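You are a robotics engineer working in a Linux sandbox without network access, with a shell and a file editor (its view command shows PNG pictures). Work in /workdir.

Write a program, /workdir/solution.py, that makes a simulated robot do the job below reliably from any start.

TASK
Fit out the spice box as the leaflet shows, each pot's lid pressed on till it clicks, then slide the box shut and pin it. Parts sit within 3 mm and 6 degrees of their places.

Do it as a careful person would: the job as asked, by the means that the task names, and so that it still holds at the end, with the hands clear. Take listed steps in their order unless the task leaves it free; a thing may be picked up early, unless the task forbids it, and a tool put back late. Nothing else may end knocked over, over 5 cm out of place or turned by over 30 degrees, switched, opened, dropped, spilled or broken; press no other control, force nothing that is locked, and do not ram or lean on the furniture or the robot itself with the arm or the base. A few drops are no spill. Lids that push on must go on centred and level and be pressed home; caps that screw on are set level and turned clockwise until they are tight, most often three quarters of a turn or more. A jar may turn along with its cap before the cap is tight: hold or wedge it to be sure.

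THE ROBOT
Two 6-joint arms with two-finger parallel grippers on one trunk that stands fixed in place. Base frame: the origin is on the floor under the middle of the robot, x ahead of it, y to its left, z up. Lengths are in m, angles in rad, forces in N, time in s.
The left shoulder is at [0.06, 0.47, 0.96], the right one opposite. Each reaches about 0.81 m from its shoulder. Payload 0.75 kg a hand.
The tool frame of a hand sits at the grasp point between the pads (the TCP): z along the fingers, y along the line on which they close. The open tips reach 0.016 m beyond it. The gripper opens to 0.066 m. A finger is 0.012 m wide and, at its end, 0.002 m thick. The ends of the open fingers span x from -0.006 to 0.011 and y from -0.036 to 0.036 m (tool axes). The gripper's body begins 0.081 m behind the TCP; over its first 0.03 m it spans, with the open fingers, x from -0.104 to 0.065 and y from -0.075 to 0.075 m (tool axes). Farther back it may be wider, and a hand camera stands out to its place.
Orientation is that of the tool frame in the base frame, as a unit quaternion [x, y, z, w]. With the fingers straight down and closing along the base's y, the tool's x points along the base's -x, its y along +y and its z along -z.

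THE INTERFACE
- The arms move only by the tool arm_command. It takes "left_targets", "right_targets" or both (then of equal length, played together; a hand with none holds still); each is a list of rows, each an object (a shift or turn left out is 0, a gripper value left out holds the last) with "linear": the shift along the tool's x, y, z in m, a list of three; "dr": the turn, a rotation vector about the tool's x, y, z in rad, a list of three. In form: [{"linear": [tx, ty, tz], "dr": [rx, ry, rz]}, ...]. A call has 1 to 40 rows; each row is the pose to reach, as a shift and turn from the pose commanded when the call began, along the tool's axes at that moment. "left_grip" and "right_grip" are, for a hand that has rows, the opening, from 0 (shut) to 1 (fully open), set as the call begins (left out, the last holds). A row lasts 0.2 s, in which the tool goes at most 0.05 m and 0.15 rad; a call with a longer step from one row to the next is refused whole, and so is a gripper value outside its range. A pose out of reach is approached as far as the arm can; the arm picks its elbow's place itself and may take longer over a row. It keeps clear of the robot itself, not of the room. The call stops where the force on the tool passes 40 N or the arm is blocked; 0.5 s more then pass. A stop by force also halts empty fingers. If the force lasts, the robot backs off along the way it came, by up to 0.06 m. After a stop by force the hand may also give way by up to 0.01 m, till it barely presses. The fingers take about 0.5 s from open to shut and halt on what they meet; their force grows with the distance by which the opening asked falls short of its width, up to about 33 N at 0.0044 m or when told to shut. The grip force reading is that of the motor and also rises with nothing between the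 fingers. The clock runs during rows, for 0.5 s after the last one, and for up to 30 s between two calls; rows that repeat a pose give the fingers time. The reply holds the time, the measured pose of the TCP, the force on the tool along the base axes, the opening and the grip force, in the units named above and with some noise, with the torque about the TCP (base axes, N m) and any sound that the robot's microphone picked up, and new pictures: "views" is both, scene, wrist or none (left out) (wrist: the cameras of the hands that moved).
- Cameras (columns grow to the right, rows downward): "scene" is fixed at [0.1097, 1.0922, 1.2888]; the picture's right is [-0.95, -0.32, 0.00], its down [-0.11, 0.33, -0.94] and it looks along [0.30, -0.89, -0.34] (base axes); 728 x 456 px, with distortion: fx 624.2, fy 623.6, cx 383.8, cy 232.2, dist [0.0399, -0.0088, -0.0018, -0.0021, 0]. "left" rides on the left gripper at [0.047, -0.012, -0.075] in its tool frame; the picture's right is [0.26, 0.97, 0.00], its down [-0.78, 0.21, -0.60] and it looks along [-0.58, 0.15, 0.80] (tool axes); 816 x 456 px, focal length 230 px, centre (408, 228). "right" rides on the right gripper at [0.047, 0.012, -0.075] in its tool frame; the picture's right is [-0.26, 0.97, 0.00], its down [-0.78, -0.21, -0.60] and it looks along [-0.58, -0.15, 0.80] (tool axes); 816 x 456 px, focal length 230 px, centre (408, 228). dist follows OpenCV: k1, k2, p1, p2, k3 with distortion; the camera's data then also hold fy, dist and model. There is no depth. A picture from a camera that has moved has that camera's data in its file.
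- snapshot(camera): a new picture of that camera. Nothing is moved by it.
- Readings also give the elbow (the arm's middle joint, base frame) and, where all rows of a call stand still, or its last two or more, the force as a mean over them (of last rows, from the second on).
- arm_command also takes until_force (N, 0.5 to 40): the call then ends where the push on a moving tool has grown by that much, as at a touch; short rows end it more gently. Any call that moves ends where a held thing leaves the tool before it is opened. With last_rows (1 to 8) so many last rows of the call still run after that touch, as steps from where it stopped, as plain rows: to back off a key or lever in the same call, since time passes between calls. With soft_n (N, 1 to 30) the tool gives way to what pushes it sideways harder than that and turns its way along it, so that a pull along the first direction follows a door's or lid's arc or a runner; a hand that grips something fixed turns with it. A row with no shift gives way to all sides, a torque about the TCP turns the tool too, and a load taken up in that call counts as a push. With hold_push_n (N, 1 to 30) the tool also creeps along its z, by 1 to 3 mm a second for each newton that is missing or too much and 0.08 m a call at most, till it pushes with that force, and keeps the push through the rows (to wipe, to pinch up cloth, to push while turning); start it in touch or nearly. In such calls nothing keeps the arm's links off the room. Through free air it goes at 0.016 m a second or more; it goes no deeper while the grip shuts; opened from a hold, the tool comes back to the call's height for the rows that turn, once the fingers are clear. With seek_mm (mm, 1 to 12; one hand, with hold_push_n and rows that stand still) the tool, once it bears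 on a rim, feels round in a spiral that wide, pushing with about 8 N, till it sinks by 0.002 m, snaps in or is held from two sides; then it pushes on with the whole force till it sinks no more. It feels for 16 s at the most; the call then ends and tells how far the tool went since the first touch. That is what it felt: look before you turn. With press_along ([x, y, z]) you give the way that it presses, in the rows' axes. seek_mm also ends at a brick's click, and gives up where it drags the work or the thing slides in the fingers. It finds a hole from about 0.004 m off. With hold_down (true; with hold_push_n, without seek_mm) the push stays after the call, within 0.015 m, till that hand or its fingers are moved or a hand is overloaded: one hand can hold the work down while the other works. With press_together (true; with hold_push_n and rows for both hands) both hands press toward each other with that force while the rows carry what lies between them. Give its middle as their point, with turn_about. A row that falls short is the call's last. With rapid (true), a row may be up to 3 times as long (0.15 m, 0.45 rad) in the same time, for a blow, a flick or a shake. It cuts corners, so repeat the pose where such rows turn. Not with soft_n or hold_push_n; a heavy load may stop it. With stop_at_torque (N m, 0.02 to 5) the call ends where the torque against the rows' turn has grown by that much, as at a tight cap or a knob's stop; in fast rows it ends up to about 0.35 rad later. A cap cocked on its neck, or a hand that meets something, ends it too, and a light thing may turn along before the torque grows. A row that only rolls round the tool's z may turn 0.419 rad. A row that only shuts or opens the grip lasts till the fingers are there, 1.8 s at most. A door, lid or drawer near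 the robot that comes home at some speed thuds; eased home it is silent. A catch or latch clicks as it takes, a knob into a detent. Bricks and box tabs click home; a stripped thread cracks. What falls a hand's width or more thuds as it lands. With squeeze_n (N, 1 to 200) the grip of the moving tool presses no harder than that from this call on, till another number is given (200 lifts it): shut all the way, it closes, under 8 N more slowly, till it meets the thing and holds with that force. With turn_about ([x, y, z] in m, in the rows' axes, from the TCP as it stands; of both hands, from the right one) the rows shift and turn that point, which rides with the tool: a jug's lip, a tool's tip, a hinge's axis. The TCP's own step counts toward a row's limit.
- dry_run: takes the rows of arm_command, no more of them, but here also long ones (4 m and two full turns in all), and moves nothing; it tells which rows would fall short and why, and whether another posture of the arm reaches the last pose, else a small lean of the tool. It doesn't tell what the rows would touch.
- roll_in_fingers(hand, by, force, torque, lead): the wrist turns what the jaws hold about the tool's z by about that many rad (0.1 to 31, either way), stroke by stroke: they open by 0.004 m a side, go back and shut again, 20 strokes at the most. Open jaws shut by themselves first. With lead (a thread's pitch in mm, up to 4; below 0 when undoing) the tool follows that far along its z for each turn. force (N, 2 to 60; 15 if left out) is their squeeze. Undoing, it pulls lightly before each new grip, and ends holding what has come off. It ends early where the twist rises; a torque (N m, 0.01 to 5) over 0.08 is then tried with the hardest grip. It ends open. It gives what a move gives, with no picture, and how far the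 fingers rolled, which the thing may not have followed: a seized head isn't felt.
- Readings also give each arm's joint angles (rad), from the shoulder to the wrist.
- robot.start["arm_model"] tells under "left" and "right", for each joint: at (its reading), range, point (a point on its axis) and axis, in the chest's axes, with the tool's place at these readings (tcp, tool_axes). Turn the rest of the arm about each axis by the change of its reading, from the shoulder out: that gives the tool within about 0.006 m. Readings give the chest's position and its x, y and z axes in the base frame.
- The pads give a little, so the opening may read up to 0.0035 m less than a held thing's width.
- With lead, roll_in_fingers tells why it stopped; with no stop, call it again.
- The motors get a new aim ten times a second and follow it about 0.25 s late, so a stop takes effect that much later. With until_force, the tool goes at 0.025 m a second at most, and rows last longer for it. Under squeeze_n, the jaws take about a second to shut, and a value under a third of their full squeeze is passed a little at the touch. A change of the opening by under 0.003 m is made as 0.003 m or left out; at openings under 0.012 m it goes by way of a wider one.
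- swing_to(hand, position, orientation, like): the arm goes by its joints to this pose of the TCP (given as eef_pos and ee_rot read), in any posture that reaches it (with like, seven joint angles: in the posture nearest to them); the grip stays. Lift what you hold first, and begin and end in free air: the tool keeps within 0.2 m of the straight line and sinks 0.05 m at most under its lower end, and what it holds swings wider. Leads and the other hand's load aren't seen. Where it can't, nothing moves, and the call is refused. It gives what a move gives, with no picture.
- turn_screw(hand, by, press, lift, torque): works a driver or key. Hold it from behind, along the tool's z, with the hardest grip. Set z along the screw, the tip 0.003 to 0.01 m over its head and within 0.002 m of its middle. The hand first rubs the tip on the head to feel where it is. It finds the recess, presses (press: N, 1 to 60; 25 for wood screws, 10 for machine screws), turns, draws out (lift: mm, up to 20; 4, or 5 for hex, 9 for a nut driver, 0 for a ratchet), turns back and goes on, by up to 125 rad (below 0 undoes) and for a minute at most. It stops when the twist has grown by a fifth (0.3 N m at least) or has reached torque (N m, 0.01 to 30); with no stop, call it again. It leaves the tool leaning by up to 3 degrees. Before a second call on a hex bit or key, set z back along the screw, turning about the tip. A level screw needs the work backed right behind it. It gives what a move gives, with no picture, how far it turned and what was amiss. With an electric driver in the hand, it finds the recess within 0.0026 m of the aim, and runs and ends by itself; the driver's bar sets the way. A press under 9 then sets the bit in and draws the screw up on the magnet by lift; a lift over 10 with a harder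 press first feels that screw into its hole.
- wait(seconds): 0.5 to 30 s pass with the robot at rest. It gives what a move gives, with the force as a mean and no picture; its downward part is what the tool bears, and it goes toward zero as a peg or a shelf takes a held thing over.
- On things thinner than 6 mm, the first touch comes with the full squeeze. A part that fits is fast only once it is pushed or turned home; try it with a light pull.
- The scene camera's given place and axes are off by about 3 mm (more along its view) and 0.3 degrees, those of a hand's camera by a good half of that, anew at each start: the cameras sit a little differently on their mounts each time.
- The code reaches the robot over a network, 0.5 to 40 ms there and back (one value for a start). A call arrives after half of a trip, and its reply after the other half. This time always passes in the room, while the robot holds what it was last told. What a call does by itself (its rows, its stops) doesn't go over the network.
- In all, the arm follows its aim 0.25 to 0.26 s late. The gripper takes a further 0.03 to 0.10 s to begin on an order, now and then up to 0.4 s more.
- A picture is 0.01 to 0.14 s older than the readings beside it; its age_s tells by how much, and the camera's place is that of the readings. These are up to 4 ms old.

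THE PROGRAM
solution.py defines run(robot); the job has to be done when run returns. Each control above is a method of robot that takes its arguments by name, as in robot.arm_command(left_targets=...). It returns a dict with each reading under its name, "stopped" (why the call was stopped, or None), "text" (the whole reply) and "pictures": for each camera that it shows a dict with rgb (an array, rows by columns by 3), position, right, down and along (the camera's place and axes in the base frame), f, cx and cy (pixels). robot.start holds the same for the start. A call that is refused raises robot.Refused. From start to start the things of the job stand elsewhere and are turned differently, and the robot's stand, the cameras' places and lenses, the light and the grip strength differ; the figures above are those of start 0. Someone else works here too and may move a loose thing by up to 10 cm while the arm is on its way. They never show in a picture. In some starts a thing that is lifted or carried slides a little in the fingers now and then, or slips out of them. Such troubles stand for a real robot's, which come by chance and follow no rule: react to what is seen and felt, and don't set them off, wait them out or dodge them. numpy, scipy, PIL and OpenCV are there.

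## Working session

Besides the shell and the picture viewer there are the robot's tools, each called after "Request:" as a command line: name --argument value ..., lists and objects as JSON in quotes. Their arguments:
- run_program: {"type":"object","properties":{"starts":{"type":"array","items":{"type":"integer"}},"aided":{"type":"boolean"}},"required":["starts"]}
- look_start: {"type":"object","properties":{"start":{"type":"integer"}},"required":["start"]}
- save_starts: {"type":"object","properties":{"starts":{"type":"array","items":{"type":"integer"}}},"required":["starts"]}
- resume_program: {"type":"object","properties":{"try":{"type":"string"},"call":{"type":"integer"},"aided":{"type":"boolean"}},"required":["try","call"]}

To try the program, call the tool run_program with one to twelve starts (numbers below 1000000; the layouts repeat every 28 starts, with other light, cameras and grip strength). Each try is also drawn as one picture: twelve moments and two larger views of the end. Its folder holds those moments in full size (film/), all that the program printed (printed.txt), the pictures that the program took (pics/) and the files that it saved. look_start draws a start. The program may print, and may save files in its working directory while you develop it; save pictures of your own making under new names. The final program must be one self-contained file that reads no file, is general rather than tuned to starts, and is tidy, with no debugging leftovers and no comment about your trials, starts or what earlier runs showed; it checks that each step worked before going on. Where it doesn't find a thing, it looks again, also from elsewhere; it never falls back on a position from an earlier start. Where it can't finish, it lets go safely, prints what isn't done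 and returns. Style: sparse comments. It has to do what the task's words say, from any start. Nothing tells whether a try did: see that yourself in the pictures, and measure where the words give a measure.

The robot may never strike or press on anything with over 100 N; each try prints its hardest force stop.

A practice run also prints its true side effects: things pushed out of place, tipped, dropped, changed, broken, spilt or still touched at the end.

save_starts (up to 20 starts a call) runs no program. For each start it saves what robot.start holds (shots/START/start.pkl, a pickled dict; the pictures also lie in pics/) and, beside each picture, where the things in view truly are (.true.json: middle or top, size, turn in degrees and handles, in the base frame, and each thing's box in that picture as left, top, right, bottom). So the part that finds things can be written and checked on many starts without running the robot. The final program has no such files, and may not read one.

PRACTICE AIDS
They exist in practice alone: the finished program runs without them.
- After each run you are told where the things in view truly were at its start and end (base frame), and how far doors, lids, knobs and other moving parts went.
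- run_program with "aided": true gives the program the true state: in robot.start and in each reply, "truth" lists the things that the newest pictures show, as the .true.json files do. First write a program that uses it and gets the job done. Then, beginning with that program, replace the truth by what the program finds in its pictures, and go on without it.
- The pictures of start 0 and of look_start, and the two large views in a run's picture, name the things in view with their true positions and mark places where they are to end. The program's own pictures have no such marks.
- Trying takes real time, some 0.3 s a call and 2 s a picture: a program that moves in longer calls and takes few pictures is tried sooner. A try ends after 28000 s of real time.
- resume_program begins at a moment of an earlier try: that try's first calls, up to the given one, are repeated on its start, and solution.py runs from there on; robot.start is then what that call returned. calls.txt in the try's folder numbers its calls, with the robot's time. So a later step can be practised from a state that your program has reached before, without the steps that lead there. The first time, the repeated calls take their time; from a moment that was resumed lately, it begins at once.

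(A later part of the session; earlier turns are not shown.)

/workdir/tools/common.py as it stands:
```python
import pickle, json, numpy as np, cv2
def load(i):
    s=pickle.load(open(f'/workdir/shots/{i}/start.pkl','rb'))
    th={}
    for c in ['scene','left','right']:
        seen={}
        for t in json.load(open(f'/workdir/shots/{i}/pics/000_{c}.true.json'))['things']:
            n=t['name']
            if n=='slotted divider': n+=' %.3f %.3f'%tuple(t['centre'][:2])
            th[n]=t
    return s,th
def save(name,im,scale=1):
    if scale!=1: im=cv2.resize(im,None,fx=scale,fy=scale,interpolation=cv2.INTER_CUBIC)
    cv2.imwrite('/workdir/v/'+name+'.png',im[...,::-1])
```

View /workdir/v/sc0.png

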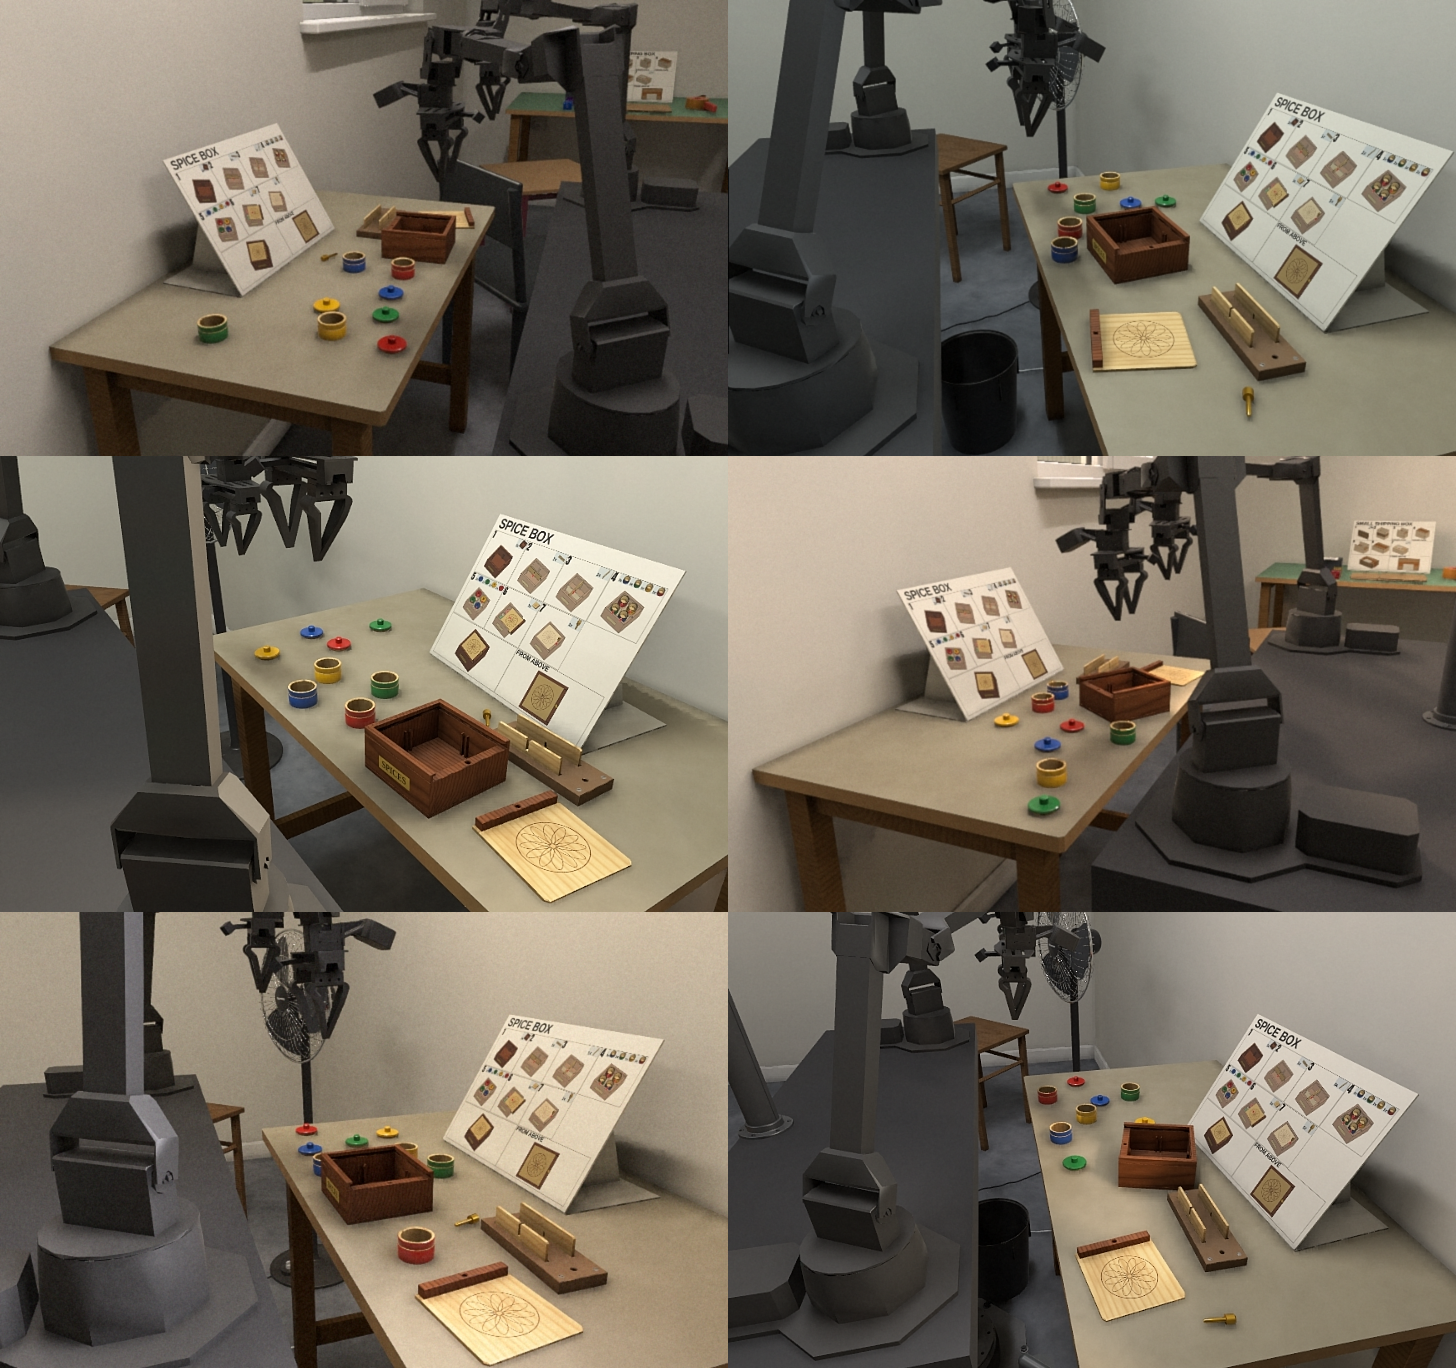

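View /workdir/v/sc6.png

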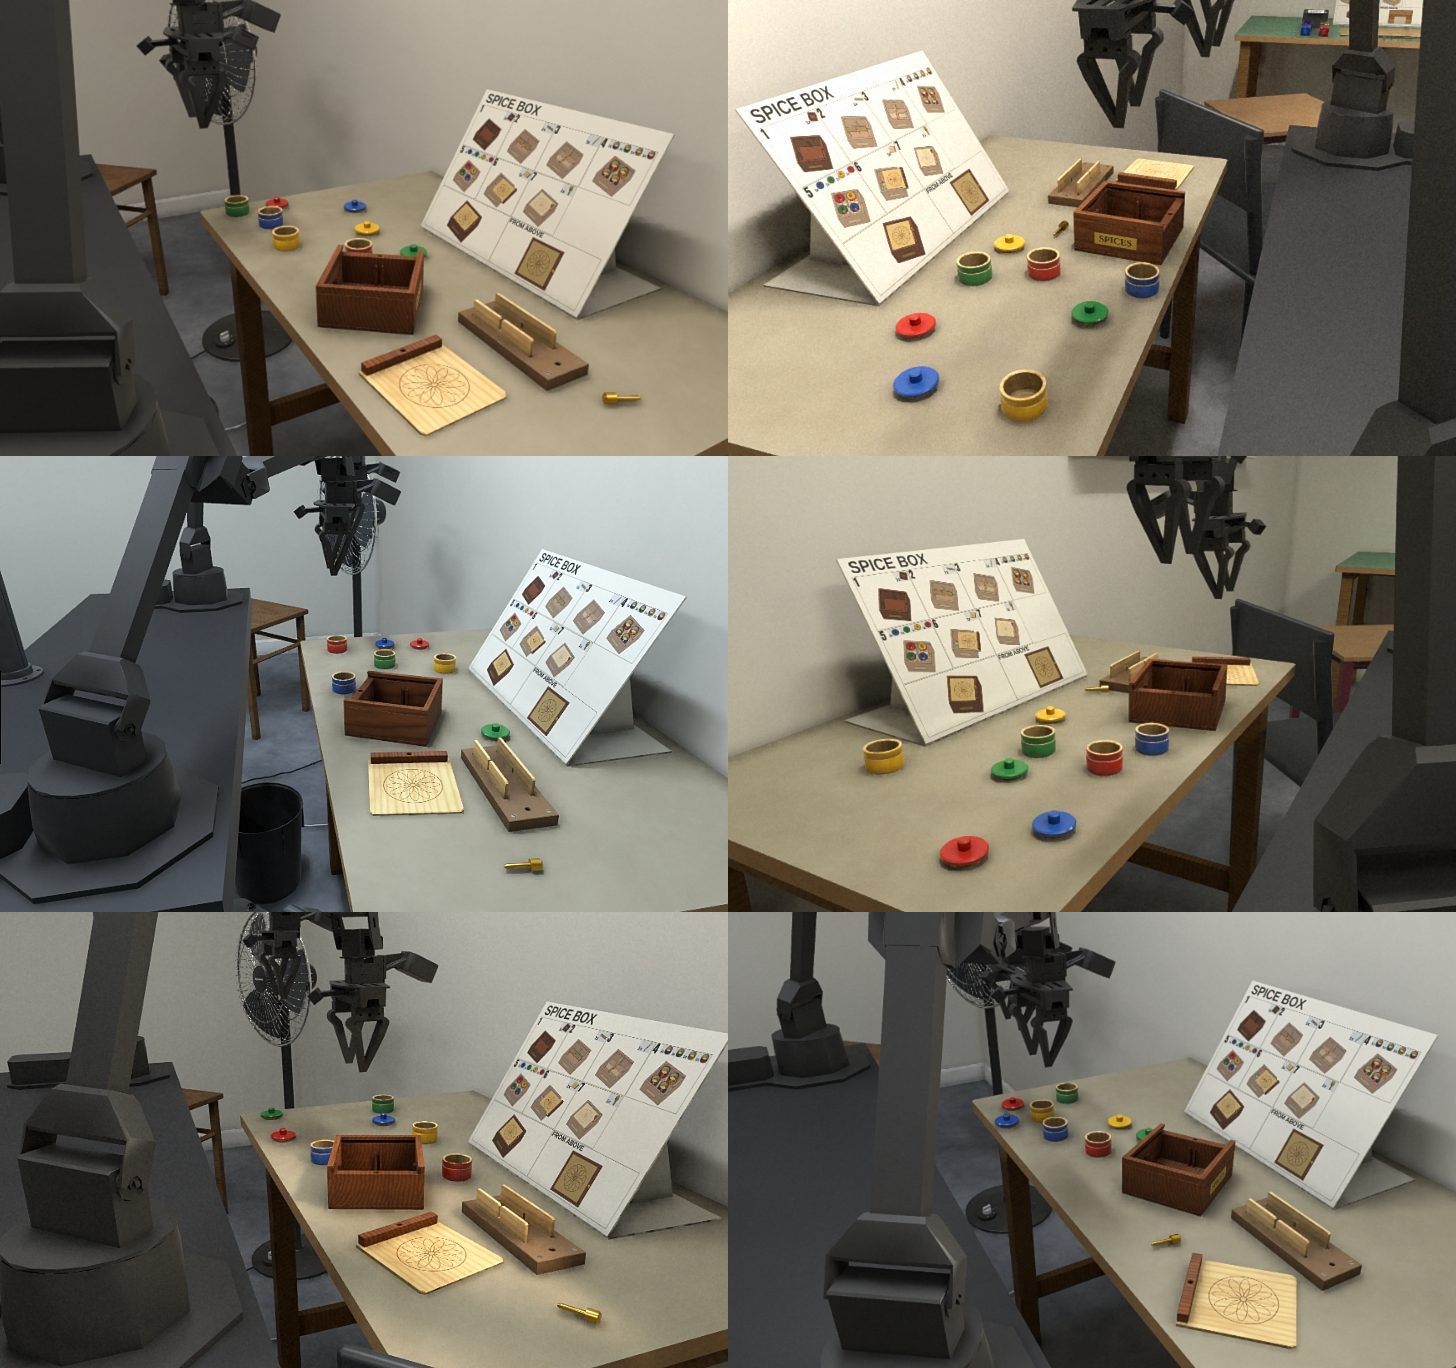

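```bash
cd /workdir; python3 -c "
import sys; sys.path.insert(0,'tools')
from common import *
ims=[]
for i,(x,y) in [(7,(0,40)),(9,(100,70)),(2,(420,50)),(10,(455,80))]:
    s,th=load(i)
    ims.append(cv2.resize(s['pictures']['scene']['rgb'][y:y+260,x:x+270],None,fx=2.8,fy=2.8,interpolation=cv2.INTER_CUBIC))
save('a',np.vstack([np.hstack(ims[:2]),np.hstack(ims[2:])]))
"
```

```text
(no output)
```

View /workdir/v/a.png

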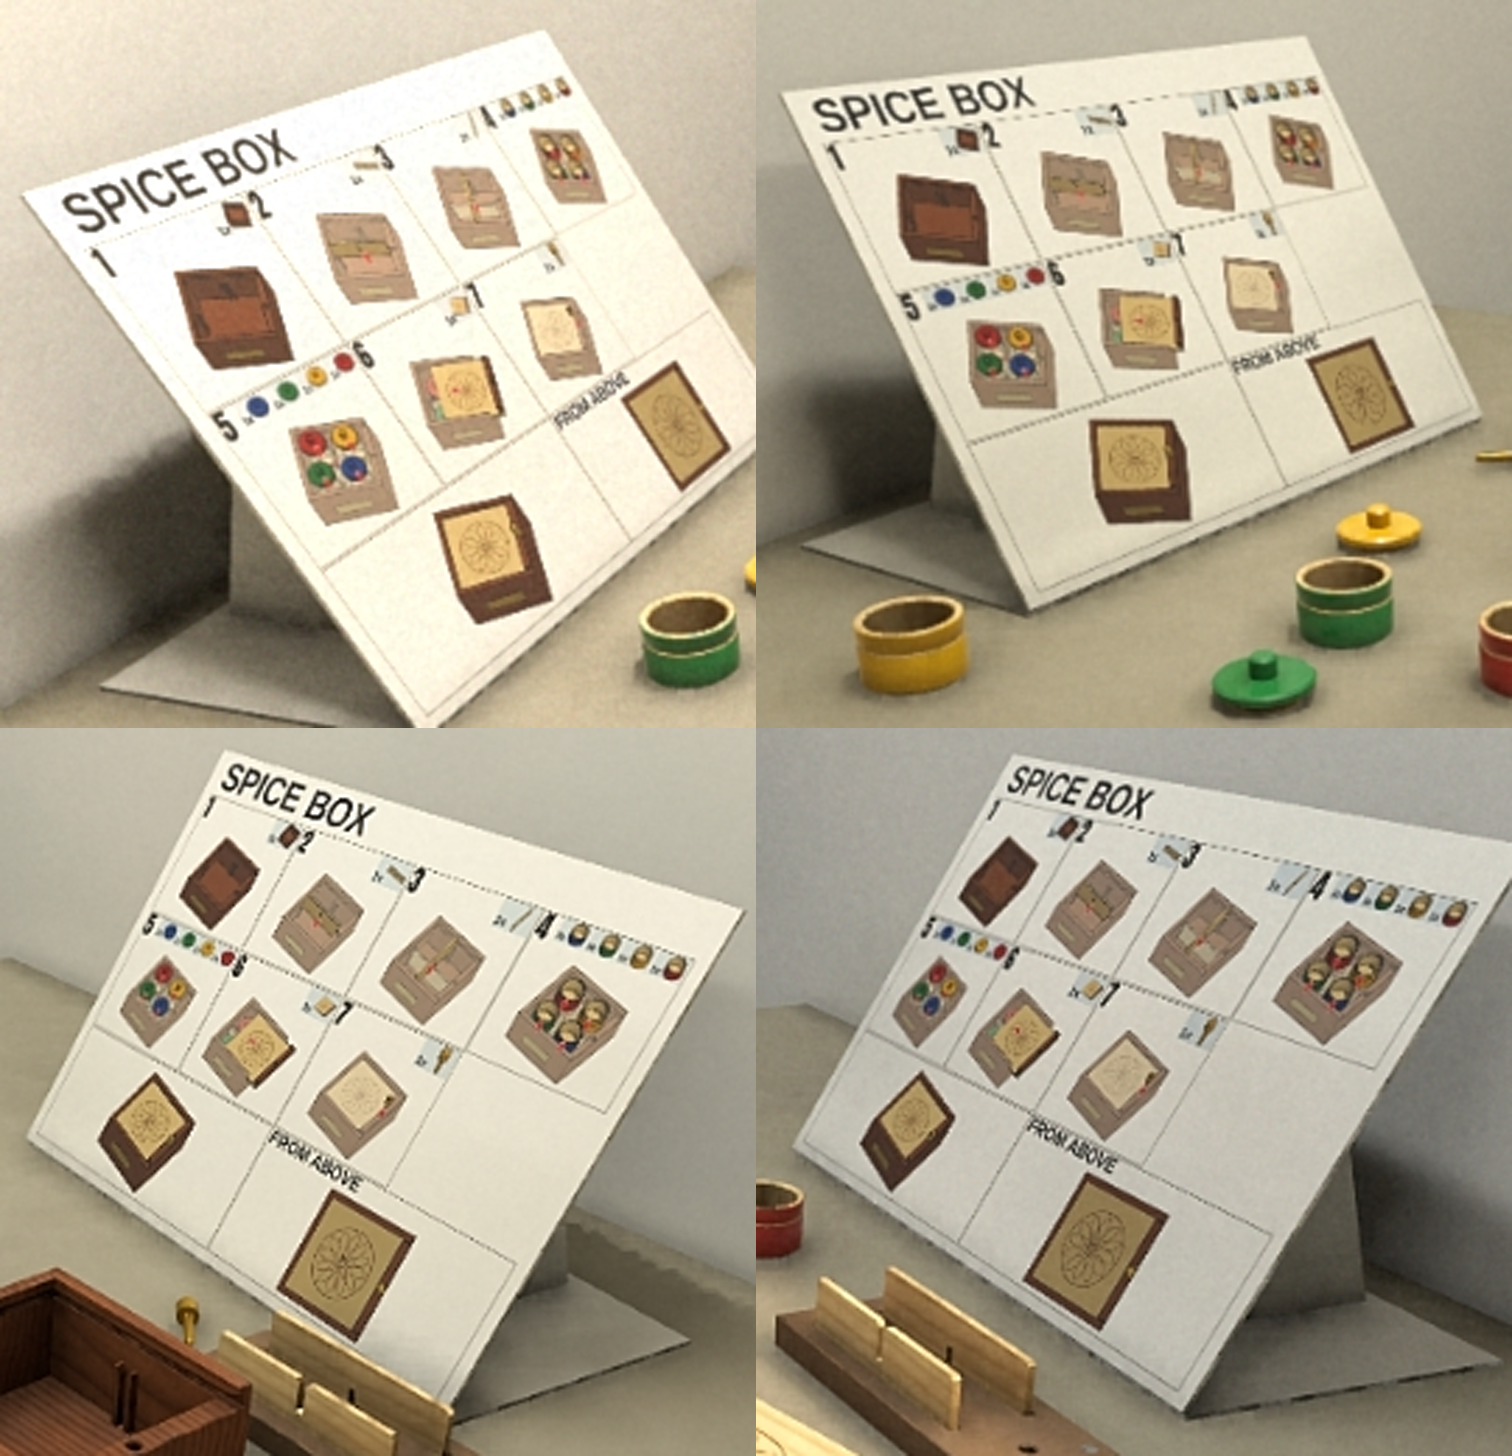

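```bash
cd /workdir; cat > tools/explib.py <<'E'
import numpy as np, pickle, time, os
from scipy.spatial.transform import Rotation as Rot
def rz(a): return Rot.from_rotvec([0,0,a]).as_matrix()
DOWN=np.diag([-1.,1,-1])
def ori(yaw,lean=0,lean_dir=None):
    R=rz(yaw)@DOWN
    if lean_dir is None: lean_dir=yaw
    return Rot.from_rotvec(lean*np.array([np.sin(lean_dir),-np.cos(lean_dir),0])).as_matrix()@R
class Bot:
    def __init__(s,robot):
        s.r=robot; s.last=robot.start; s.log=[]
        s.cmd={h:s.pose(h) for h in('left','right')}
    def pose(s,h):
        return np.array(s.last[h+'_eef_pos']),Rot.from_quat(s.last[h+'_ee_rot']).as_matrix()
    def rec(s,tag,rep):
        if h_ok(rep): s.last=rep
        s.log.append((tag,dict(rep),{h:(c[0].copy(),c[1].copy()) for h,c in s.cmd.items()}))
        return rep
    def go(s,h,p,R,grip=None,step=0.04,hold=1,tag='',**kw):
        p0,R0=s.cmd[h]; p=np.array(p,float)
        d=R0.T@(p-p0); w=Rot.from_matrix(R0.T@R).as_rotvec()
        n=int(max(1,np.ceil(np.linalg.norm(d)/step),np.ceil(np.linalg.norm(w)/0.13)))
        rows=[dict(linear=list(d*k/n),dr=list(w*k/n)) for k in range(1,n+1)]
        rows+=[rows[-1]]*hold
        a={h+'_targets':rows}
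        if grip is not None: a[h+'_grip']=grip
        rep=s.r.arm_command(**a,**kw)
        s.cmd[h]=(p,R)
        s.rec(tag,rep)
        q,Q=s.pose(h)
        print(tag,h,'err',np.round((q-p)*1000,1),np.round(np.degrees(Rot.from_matrix(Q@R.T).as_rotvec()),1),'F',rep[h+'_force'],'stop',rep['stopped'],'t',rep['clock'])
        return rep
    def dump(s):
        pickle.dump((s.r.start,s.log),open('log.pkl','wb'))
def h_ok(rep): return 'left_eef_pos' in rep
def truth(rep,name): return [t for t in rep['truth'] if t['name']==name]
E
cat > exp.py <<'E'
def run(robot):
    b=Bot(robot)
    print(os.getcwd(), os.listdir('.'), os.path.exists('/workdir/tools'), os.cpu_count())
    print([m for m in dir(robot) if not m.startswith('_')])
    T=robot.start['truth']; print(type(T), T if not isinstance(T,list) else T[0])
    if isinstance(T,dict): T=T['things']
    g=lambda n:[t for t in T if t['name']==n][0]
    c=np.array(g('spice box')['centre'])
    b.go('left',[0.3,0.3,1.05],ori(0))
    r=b.go('right',[0.53,-0.15,1.0],ori(0,0.7),views='wrist',tag='leaf')
    print(r['text']); print(r.keys())
    r=b.go('right',[0.62,-0.15,0.96],ori(0,0.5),views='wrist',tag='leaf')
    for yaw in (0,0.8,1.57,-0.8,-1.57):
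        b.go('right',[c[0],c[1],0.86],ori(yaw),views='wrist',tag='box')
    b.go('right',[c[0],c[1],0.80],ori(-1.57),views='wrist',tag='box')
    b.go('right',[c[0],c[1],0.80],ori(0),views='wrist',tag='box')
    b.go('right',[c[0],c[1],0.80],ori(1.57),views='wrist',tag='box')
    b.go('right',[c[0],c[1],0.88],ori(1.57),tag='box')
    c=np.array(g('slotted divider')['centre'])
    for yaw in (1.57,0,-0.8):
        b.go('right',[c[0]-0.0,c[1],0.83],ori(yaw),views='wrist',tag='rack')
    c=np.array(g('sliding lid')['centre'])
    for yaw in (-0.8,0.8):
        b.go('right',[c[0],c[1],0.81],ori(yaw),views='wrist',tag='lid')
    c=np.array(g('locking pin')['centre'])
    b.go('right',[c[0],c[1],0.83],ori(0),tag='pin')
    b.go('right',[c[0],c[1],0.775],ori(0),views='wrist',tag='pin')
    b.go('right',[c[0],c[1],0.9],ori(0),tag='pin')
    r=robot.snapshot(camera='right'); print(r.keys(), r['text'])
    b.dump()
E
cat tools/explib.py exp.py > solution.py
```

```text
(no output)
```

Request:
run_program --starts '[2]' --aided true

```text
start 2: the program ran to its end; ended at 43 s after 21 calls; force stops 0; side effects: none; picture: runs/004_start2/film.png
truly, at the start (base frame, m): spice box middle [0.458, -0.243, 0.774], turned -88.0 degrees; slotted divider middle [0.585, -0.3, 0.765], turned -90.0 degrees; slotted divider middle [0.625, -0.3, 0.765], turned -90.0 degrees; red spice pot middle [0.447, -0.059, 0.756], turned 107.0 degrees; yellow spice pot middle [0.481, 0.109, 0.756], turned -74.0 degrees; green spice pot middle [0.537, 0.002, 0.756], turned 176.0 degrees; blue spice pot middle [0.4, 0.053, 0.756], turned 136.0 degrees; sliding lid middle [0.481, -0.443, 0.749], turned 84.0 degrees; locking pin middle [0.619, -0.178, 0.747], turned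 140.0 degrees; red pot lid middle [0.57, 0.222, 0.751], turned 155.0 degrees; yellow pot lid middle [0.429, 0.264, 0.751], turned -41.0 degrees; green pot lid middle [0.699, 0.259, 0.751], turned -56.0 degrees; blue pot lid middle [0.553, 0.309, 0.751], turned 88.0 degrees
truly, at the end (base frame, m): spice box middle [0.527, -0.149, 0.774], turned -123.0 degrees; slotted divider middle [0.585, -0.3, 0.765], turned -90.0 degrees; slotted divider middle [0.625, -0.3, 0.765], turned -90.0 degrees; red spice pot middle [0.447, -0.059, 0.756], turned 107.0 degrees; yellow spice pot middle [0.481, 0.109, 0.756], turned -74.0 degrees; green spice pot middle [0.537, 0.002, 0.756], turned 176.0 degrees; blue spice pot middle [0.4, 0.053, 0.756], turned 136.0 degrees; sliding lid middle [0.481, -0.443, 0.749], turned 84.0 degrees; locking pin middle [0.619, -0.178, 0.747], turned 140.0 degrees; red pot lid middle [0.57, 0.222, 0.751], turned 155.0 degrees; yellow pot lid middle [0.429, 0.264, 0.751], turned -41.0 degrees; green pot lid middle [0.699, 0.259, 0.751], turned -56.0 degrees; blue pot lid middle [0.553, 0.309, 0.751], turned 88.0 degrees; leaflet middle [0.778, -0.13, 0.873], turned -96.0 degrees
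_elbow: [0.0583, 0.4708, 1.266]
right_eef_pos: [0.5273, -0.1466, 0.9982]
right_ee_rot: [-0.003, 0.943, -0.001, 0.334]
right_force: [-9.3, -7.7, -2.3]
right_ft_torque: [-0.1, 0.16, 0.0]
right_finger_gap: 0.0659
right_grip_force: 0.0
right_joint angles: [0.757, 0.415, 0.0, 1.346, -0.569, 0.932, 0.991]
right_elbow: [0.1881, -0.3489, 1.21]
right joints allow a turn about the tool's z of: [1.92, -4.014]
chest position: [-0.0002, -0.0, 0.9602]
chest axes: [[1.0, 0.0, 0.0], [0.0, 1.0, 0.0], [0.0, 0.0, 1.0]]
dict_keys(['stopped', 'text', 'clock', 'left_eef_pos', 'left_ee_rot', 'left_force', 'left_ft_torque', 'left_finger_gap', 'left_grip_force', 'left_joint angles', 'left_elbow', 'right_eef_pos', 'right_ee_rot', 'right_force', 'right_ft_torque', 'right_finger_gap', 'right_grip_force', 'right_joint angles', 'right_elbow', "right joints allow a turn about the tool's z of", 'chest position', 'chest axes', 'truth', 'pictures'])
leaf right err [-2.  2. -3.] [ 0.1  0.7 -0.3] F [-18.5, -12.7, -4.1] stop None t 4.9
box right err [-1.8  5.3 -7.1] [-0.1  0.7  0.2] F [10.0, 7.0, -2.3] stop None t 6.8
box right err [-2.2  3.5 -6.7] [0.  0.9 0.2] F [5.7, 4.7, -3.0] stop None t 9.0
box right err [-1.7  2.7 -6.6] [ 0.2  0.8 -0.3] F [7.6, 4.3, -1.7] stop None t 11.0
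box right err [-1.3  2.6 -6.1] [0.  0.6 0.4] F [7.2, 3.2, -1.9] stop None t 15.5
box right err [-2.2  2.3 -5.9] [0.2 0.8 0.6] F [3.0, 1.4, -3.0] stop None t 17.5
box right err [0.6 3.9 4.7] [ 0.6 -0.2  0.3] F [2.9, 0.8, 3.6] stop None t 18.6
box right err [-1.6  3.1  1.5] [ 0.6  0.5 -0.5] F [-5.5, -2.7, 1.3] stop None t 22.0
box right err [0.  3.3 1.2] [ 0.6  0.1 -0.3] F [-0.8, -0.5, 1.0] stop None t 25.4
box right err [ -6.4  -1.1 -12.3] [-0.1  1.5 -0.1] F [-1.6, 0.6, -5.4] stop None t 26.5
rack right err [-3.1  2.3 -1.4] [ 0.6  0.6 -0.3] F [-15.7, -4.3, 1.4] stop None t 28.1
rack right err [-0.3  3.2 -2.3] [0.6 0.3 0.6] F [3.3, 0.9, 0.5] stop None t 31.4
rack right err [-0.8  3.5 -2.8] [0.7 0.5 0.4] F [6.5, 2.5, 0.5] stop None t 33.6
lid right err [-4.2  3.  -5.5] [0.8 0.9 0. ] F [11.3, 2.1, -4.2] stop None t 35.4
lid right err [-4.2  3.  -5.2] [ 0.7  0.9 -0.9] F [-1.0, 0.0, -1.7] stop None t 38.7
pin right err [-19.8 -27.9  -5. ] [0.6 0.8 6.1] F [-4.7, -3.0, 1.0] stop None t 41.0
pin right err [ -7.8 -21.   45.8] [ 3.1 -3.3  5.8] F [8.2, 2.2, 32.9] stop None t 42.1
pin right err [-21.7 -30.1 -48.6] [0.7 0.7 5.7] F [-4.3, -2.3, 2.0] stop None t 43.3
dict_keys(['stopped', 'text', 'taken', 'truth', 'pictures']) taken
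```

```bash
cd /workdir; ls runs/004_start2 runs/004_start2/pics | head -70; head -c 2500 runs/004_start2/printed.txt; cat runs/004_start2/calls.txt
```

```text
runs/004_start2:
calls.txt
film
film.png
log.pkl
pics
printed.txt
solution.py

runs/004_start2/pics:
000_left.json
000_left.png
000_right.json
000_right.png
000_scene.json
000_scene.png
002_right.json
002_right.png
003_right.json
003_right.png
004_right.json
004_right.png
006_right.json
006_right.png
007_right.json
007_right.png
008_right.json
008_right.png
010_right.json
010_right.png
011_right.json
011_right.png
012_right.json
012_right.png
014_right.json
014_right.png
016_right.json
016_right.png
018_right.json
018_right.png
019_right.json
019_right.png
021_right.json
021_right.png
022_right.json
022_right.png
025_right.json
025_right.png
027_right.json
027_right.png
/workdir/runs/004_start2 ['.link', 'solution.py', 'printed.txt', 'pics'] True 2
['Refused', 'start']
<class 'list'> {'name': 'spice box', 'centre': [0.458, -0.243, 0.774], 'size': [0.147, 0.142, 0.069], 'yaw': -88.0, 'tilt': 0, 'foot_top_z': [0.74, 0.809]}
 left err [ 1.6 -4.3 -0.2] [-0.2  0.   0. ] F [6.2, -5.1, 3.6] stop None t 1.6
leaf right err [-2.7  3.4 -1.8] [-0.2  1.1  0.3] F [-9.3, -7.7, -2.3] stop None t 3.5
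clock: 3.5
left_eef_pos: [0.3014, 0.2959, 1.0498]
left_ee_rot: [0.0, 1.0, -0.002, -0.001]
left_force: [4.1, -4.2, 1.8]
left_ft_torque: [-0.05, -0.09, 0.04]
left_finger_gap: 0.0659
left_grip_force: 0.0
left_joint angles: [0.623, -0.202, 0.0, 1.827, 0.003, 1.515, 0.621]
left_elbow: [0.0583, 0.4708, 1.266]
right_eef_pos: [0.5273, -0.1466, 0.9982]
right_ee_rot: [-0.003, 0.943, -0.001, 0.334]
right_force: [-9.3, -7.7, -2.3]
right_ft_torque: [-0.1, 0.16, 0.0]
right_finger_gap: 0.0659
right_grip_force: 0.0
right_joint angles: [0.757, 0.415, 0.0, 1.346, -0.569, 0.932, 0.991]
right_elbow: [0.1881, -0.3489, 1.21]
right joints allow a turn about the tool's z of: [1.92, -4.014]
chest position: [-0.0002, -0.0, 0.9602]
chest axes: [[1.0, 0.0, 0.0], [0.0, 1.0, 0.0], [0.0, 0.0, 1.0]]
dict_keys(['stopped', 'text', 'clock', 'left_eef_pos', 'left_ee_rot', 'left_force', 'left_ft_torque', 'left_finger_gap', 'left_grip_force', 'left_joint angles', 'left_elbow', 'right_eef_pos', 'right_ee_rot', 'right_force', 'right_ft_torque', 'right_finger_gap', 'right_grip_force', 'right_joint angles', 'right_elbow', "right joints allow a turn about the tool's z of", 'chest position', 'chest axes', 'truth', 'pictures'])
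leaf right err [-2.  2. -3.] [ 0.1  0.7 -0.3] F [-18.5, -12.7, -4.1] stop None t 4.9
box right err [-1.8  5.3 -7.1] [-0.1  0.7  0.2] F [10.0, 7.0, -2.3] stop None t 6.8
box right err [-2.2  3.5 -6.7] [0.  0.9 0.2] F [5.7, 4.7, -3.0] stop None t 9.0
box right err [-1.7  2.7 -6.6] [ 0.2  0.8 -0.3] F [7.6, 4.3, -1.7] stop None t 11.0
box right err [-1.3  2.6 -6.1] [0.  0.6 0.4] F [7.2, 3.2, -1.9] stop None t 15.5
box right err [-2.2  2.3 -5.9] [0.2 0.8 0.6] F [3.0, 1.4, -3.0] stop None t 17.5
box right err [0.6 3.9 4.7] [ 0.6 -0.2  0.3] F [2.9, 0.8, 3.6] stop None t 18.6
box right err [-1.6  3.1  1.5] [ 0.6  0.5 -0.5] F [-5.5, -2.7, 1.3] stop None t 22.0
box right err [0.  3.3 1.2] [ 0.6  0.1 -0.3] F [-0.8, -0.5, 1.0] stop None t 25.4
box right err [ -6.4  -1.1 -12.3] [-0.1  1.5 -0.1] F [-1.6, 0.6, -5.4] stop None t 26.5
rack right err [-3.1  2.3 -1.4] [ 0.6  0.6 -01 1.6 s arm_command
2 3.5 s arm_command
3 4.9 s arm_command
4 6.8 s arm_command
5 9.0 s arm_command
6 11.0 s arm_command
7 15.5 s arm_command
8 17.5 s arm_command
9 18.6 s arm_command
10 22.0 s arm_command
11 25.4 s arm_command
12 26.5 s arm_command
13 28.1 s arm_command
14 31.4 s arm_command
15 33.6 s arm_command
16 35.4 s arm_command
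17 38.7 s arm_command
18 41.0 s arm_command
19 42.1 s arm_command
20 43.3 s arm_command
21 43.3 s snapshot
```

View /workdir/runs/004_start2/film.png

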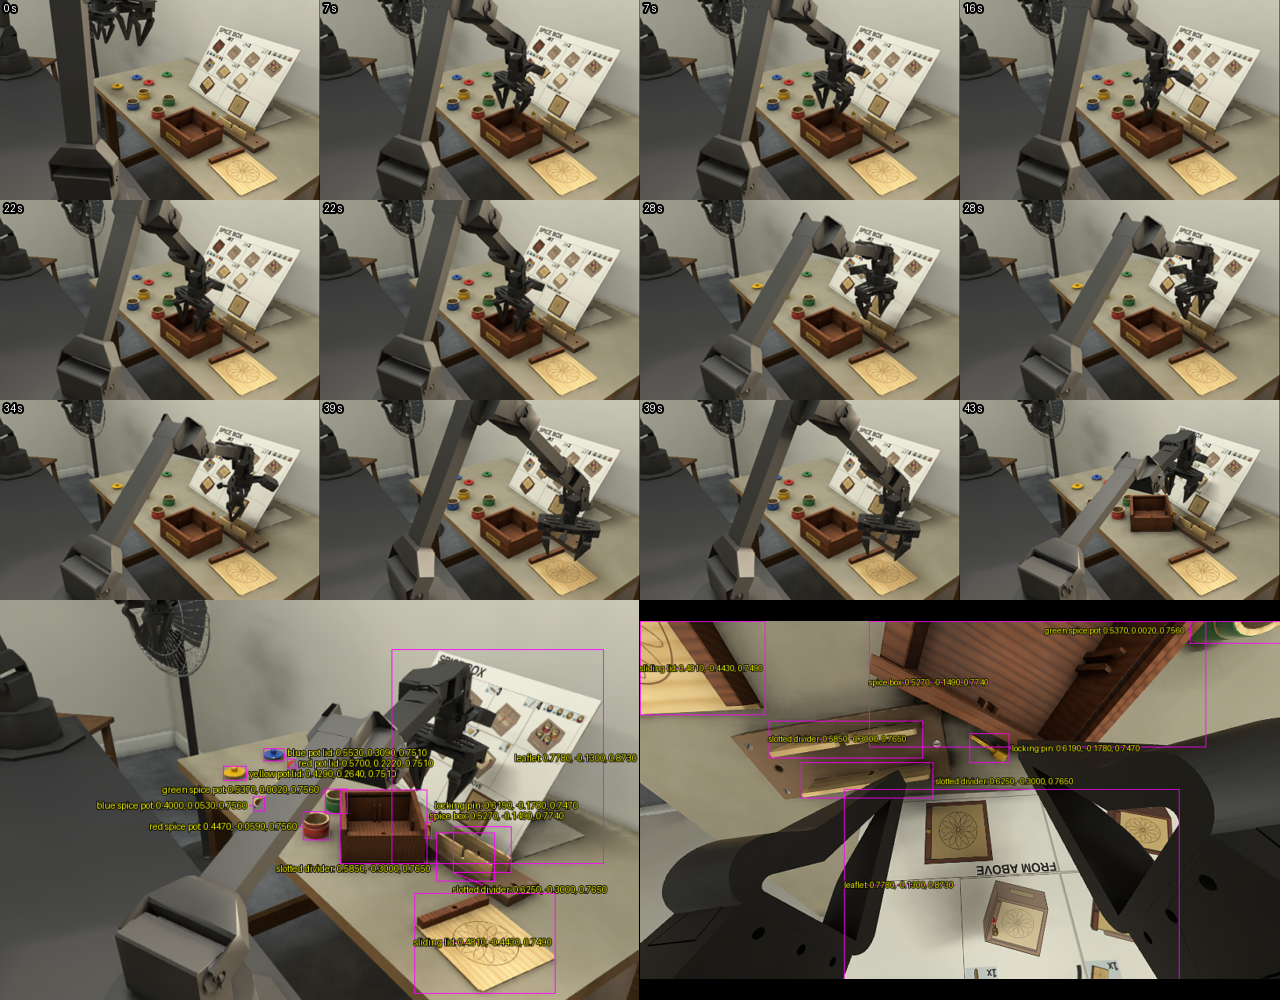

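```bash
cd /workdir; cat >> tools/common.py <<'E'
def rlog(d):
    import glob
    d=glob.glob('/workdir/runs/%s*'%d)[0]
    return pickle.load(open(d+'/log.pkl','rb'))
def grid(ims,n):
    h=max(i.shape[0] for i in ims); w=max(i.shape[1] for i in ims)
    ims=[cv2.copyMakeBorder(np.ascontiguousarray(i),0,h-i.shape[0],0,w-i.shape[1],0) for i in ims]
    while len(ims)%n: ims.append(np.zeros_like(ims[0]))
    return np.vstack([np.hstack(ims[j:j+n]) for j in range(0,len(ims),n)])
E
python3 -c "
import sys; sys.path.insert(0,'tools')
from common import *
st,L=rlog('004')
P=[r['pictures']['right']['rgb'] for t,r,c in L if r.get('pictures')]
print(len(P))
save('a',P[0][::-1,::-1],2)
save('b',grid(P[2:10],2))
"
```

```text
16
```

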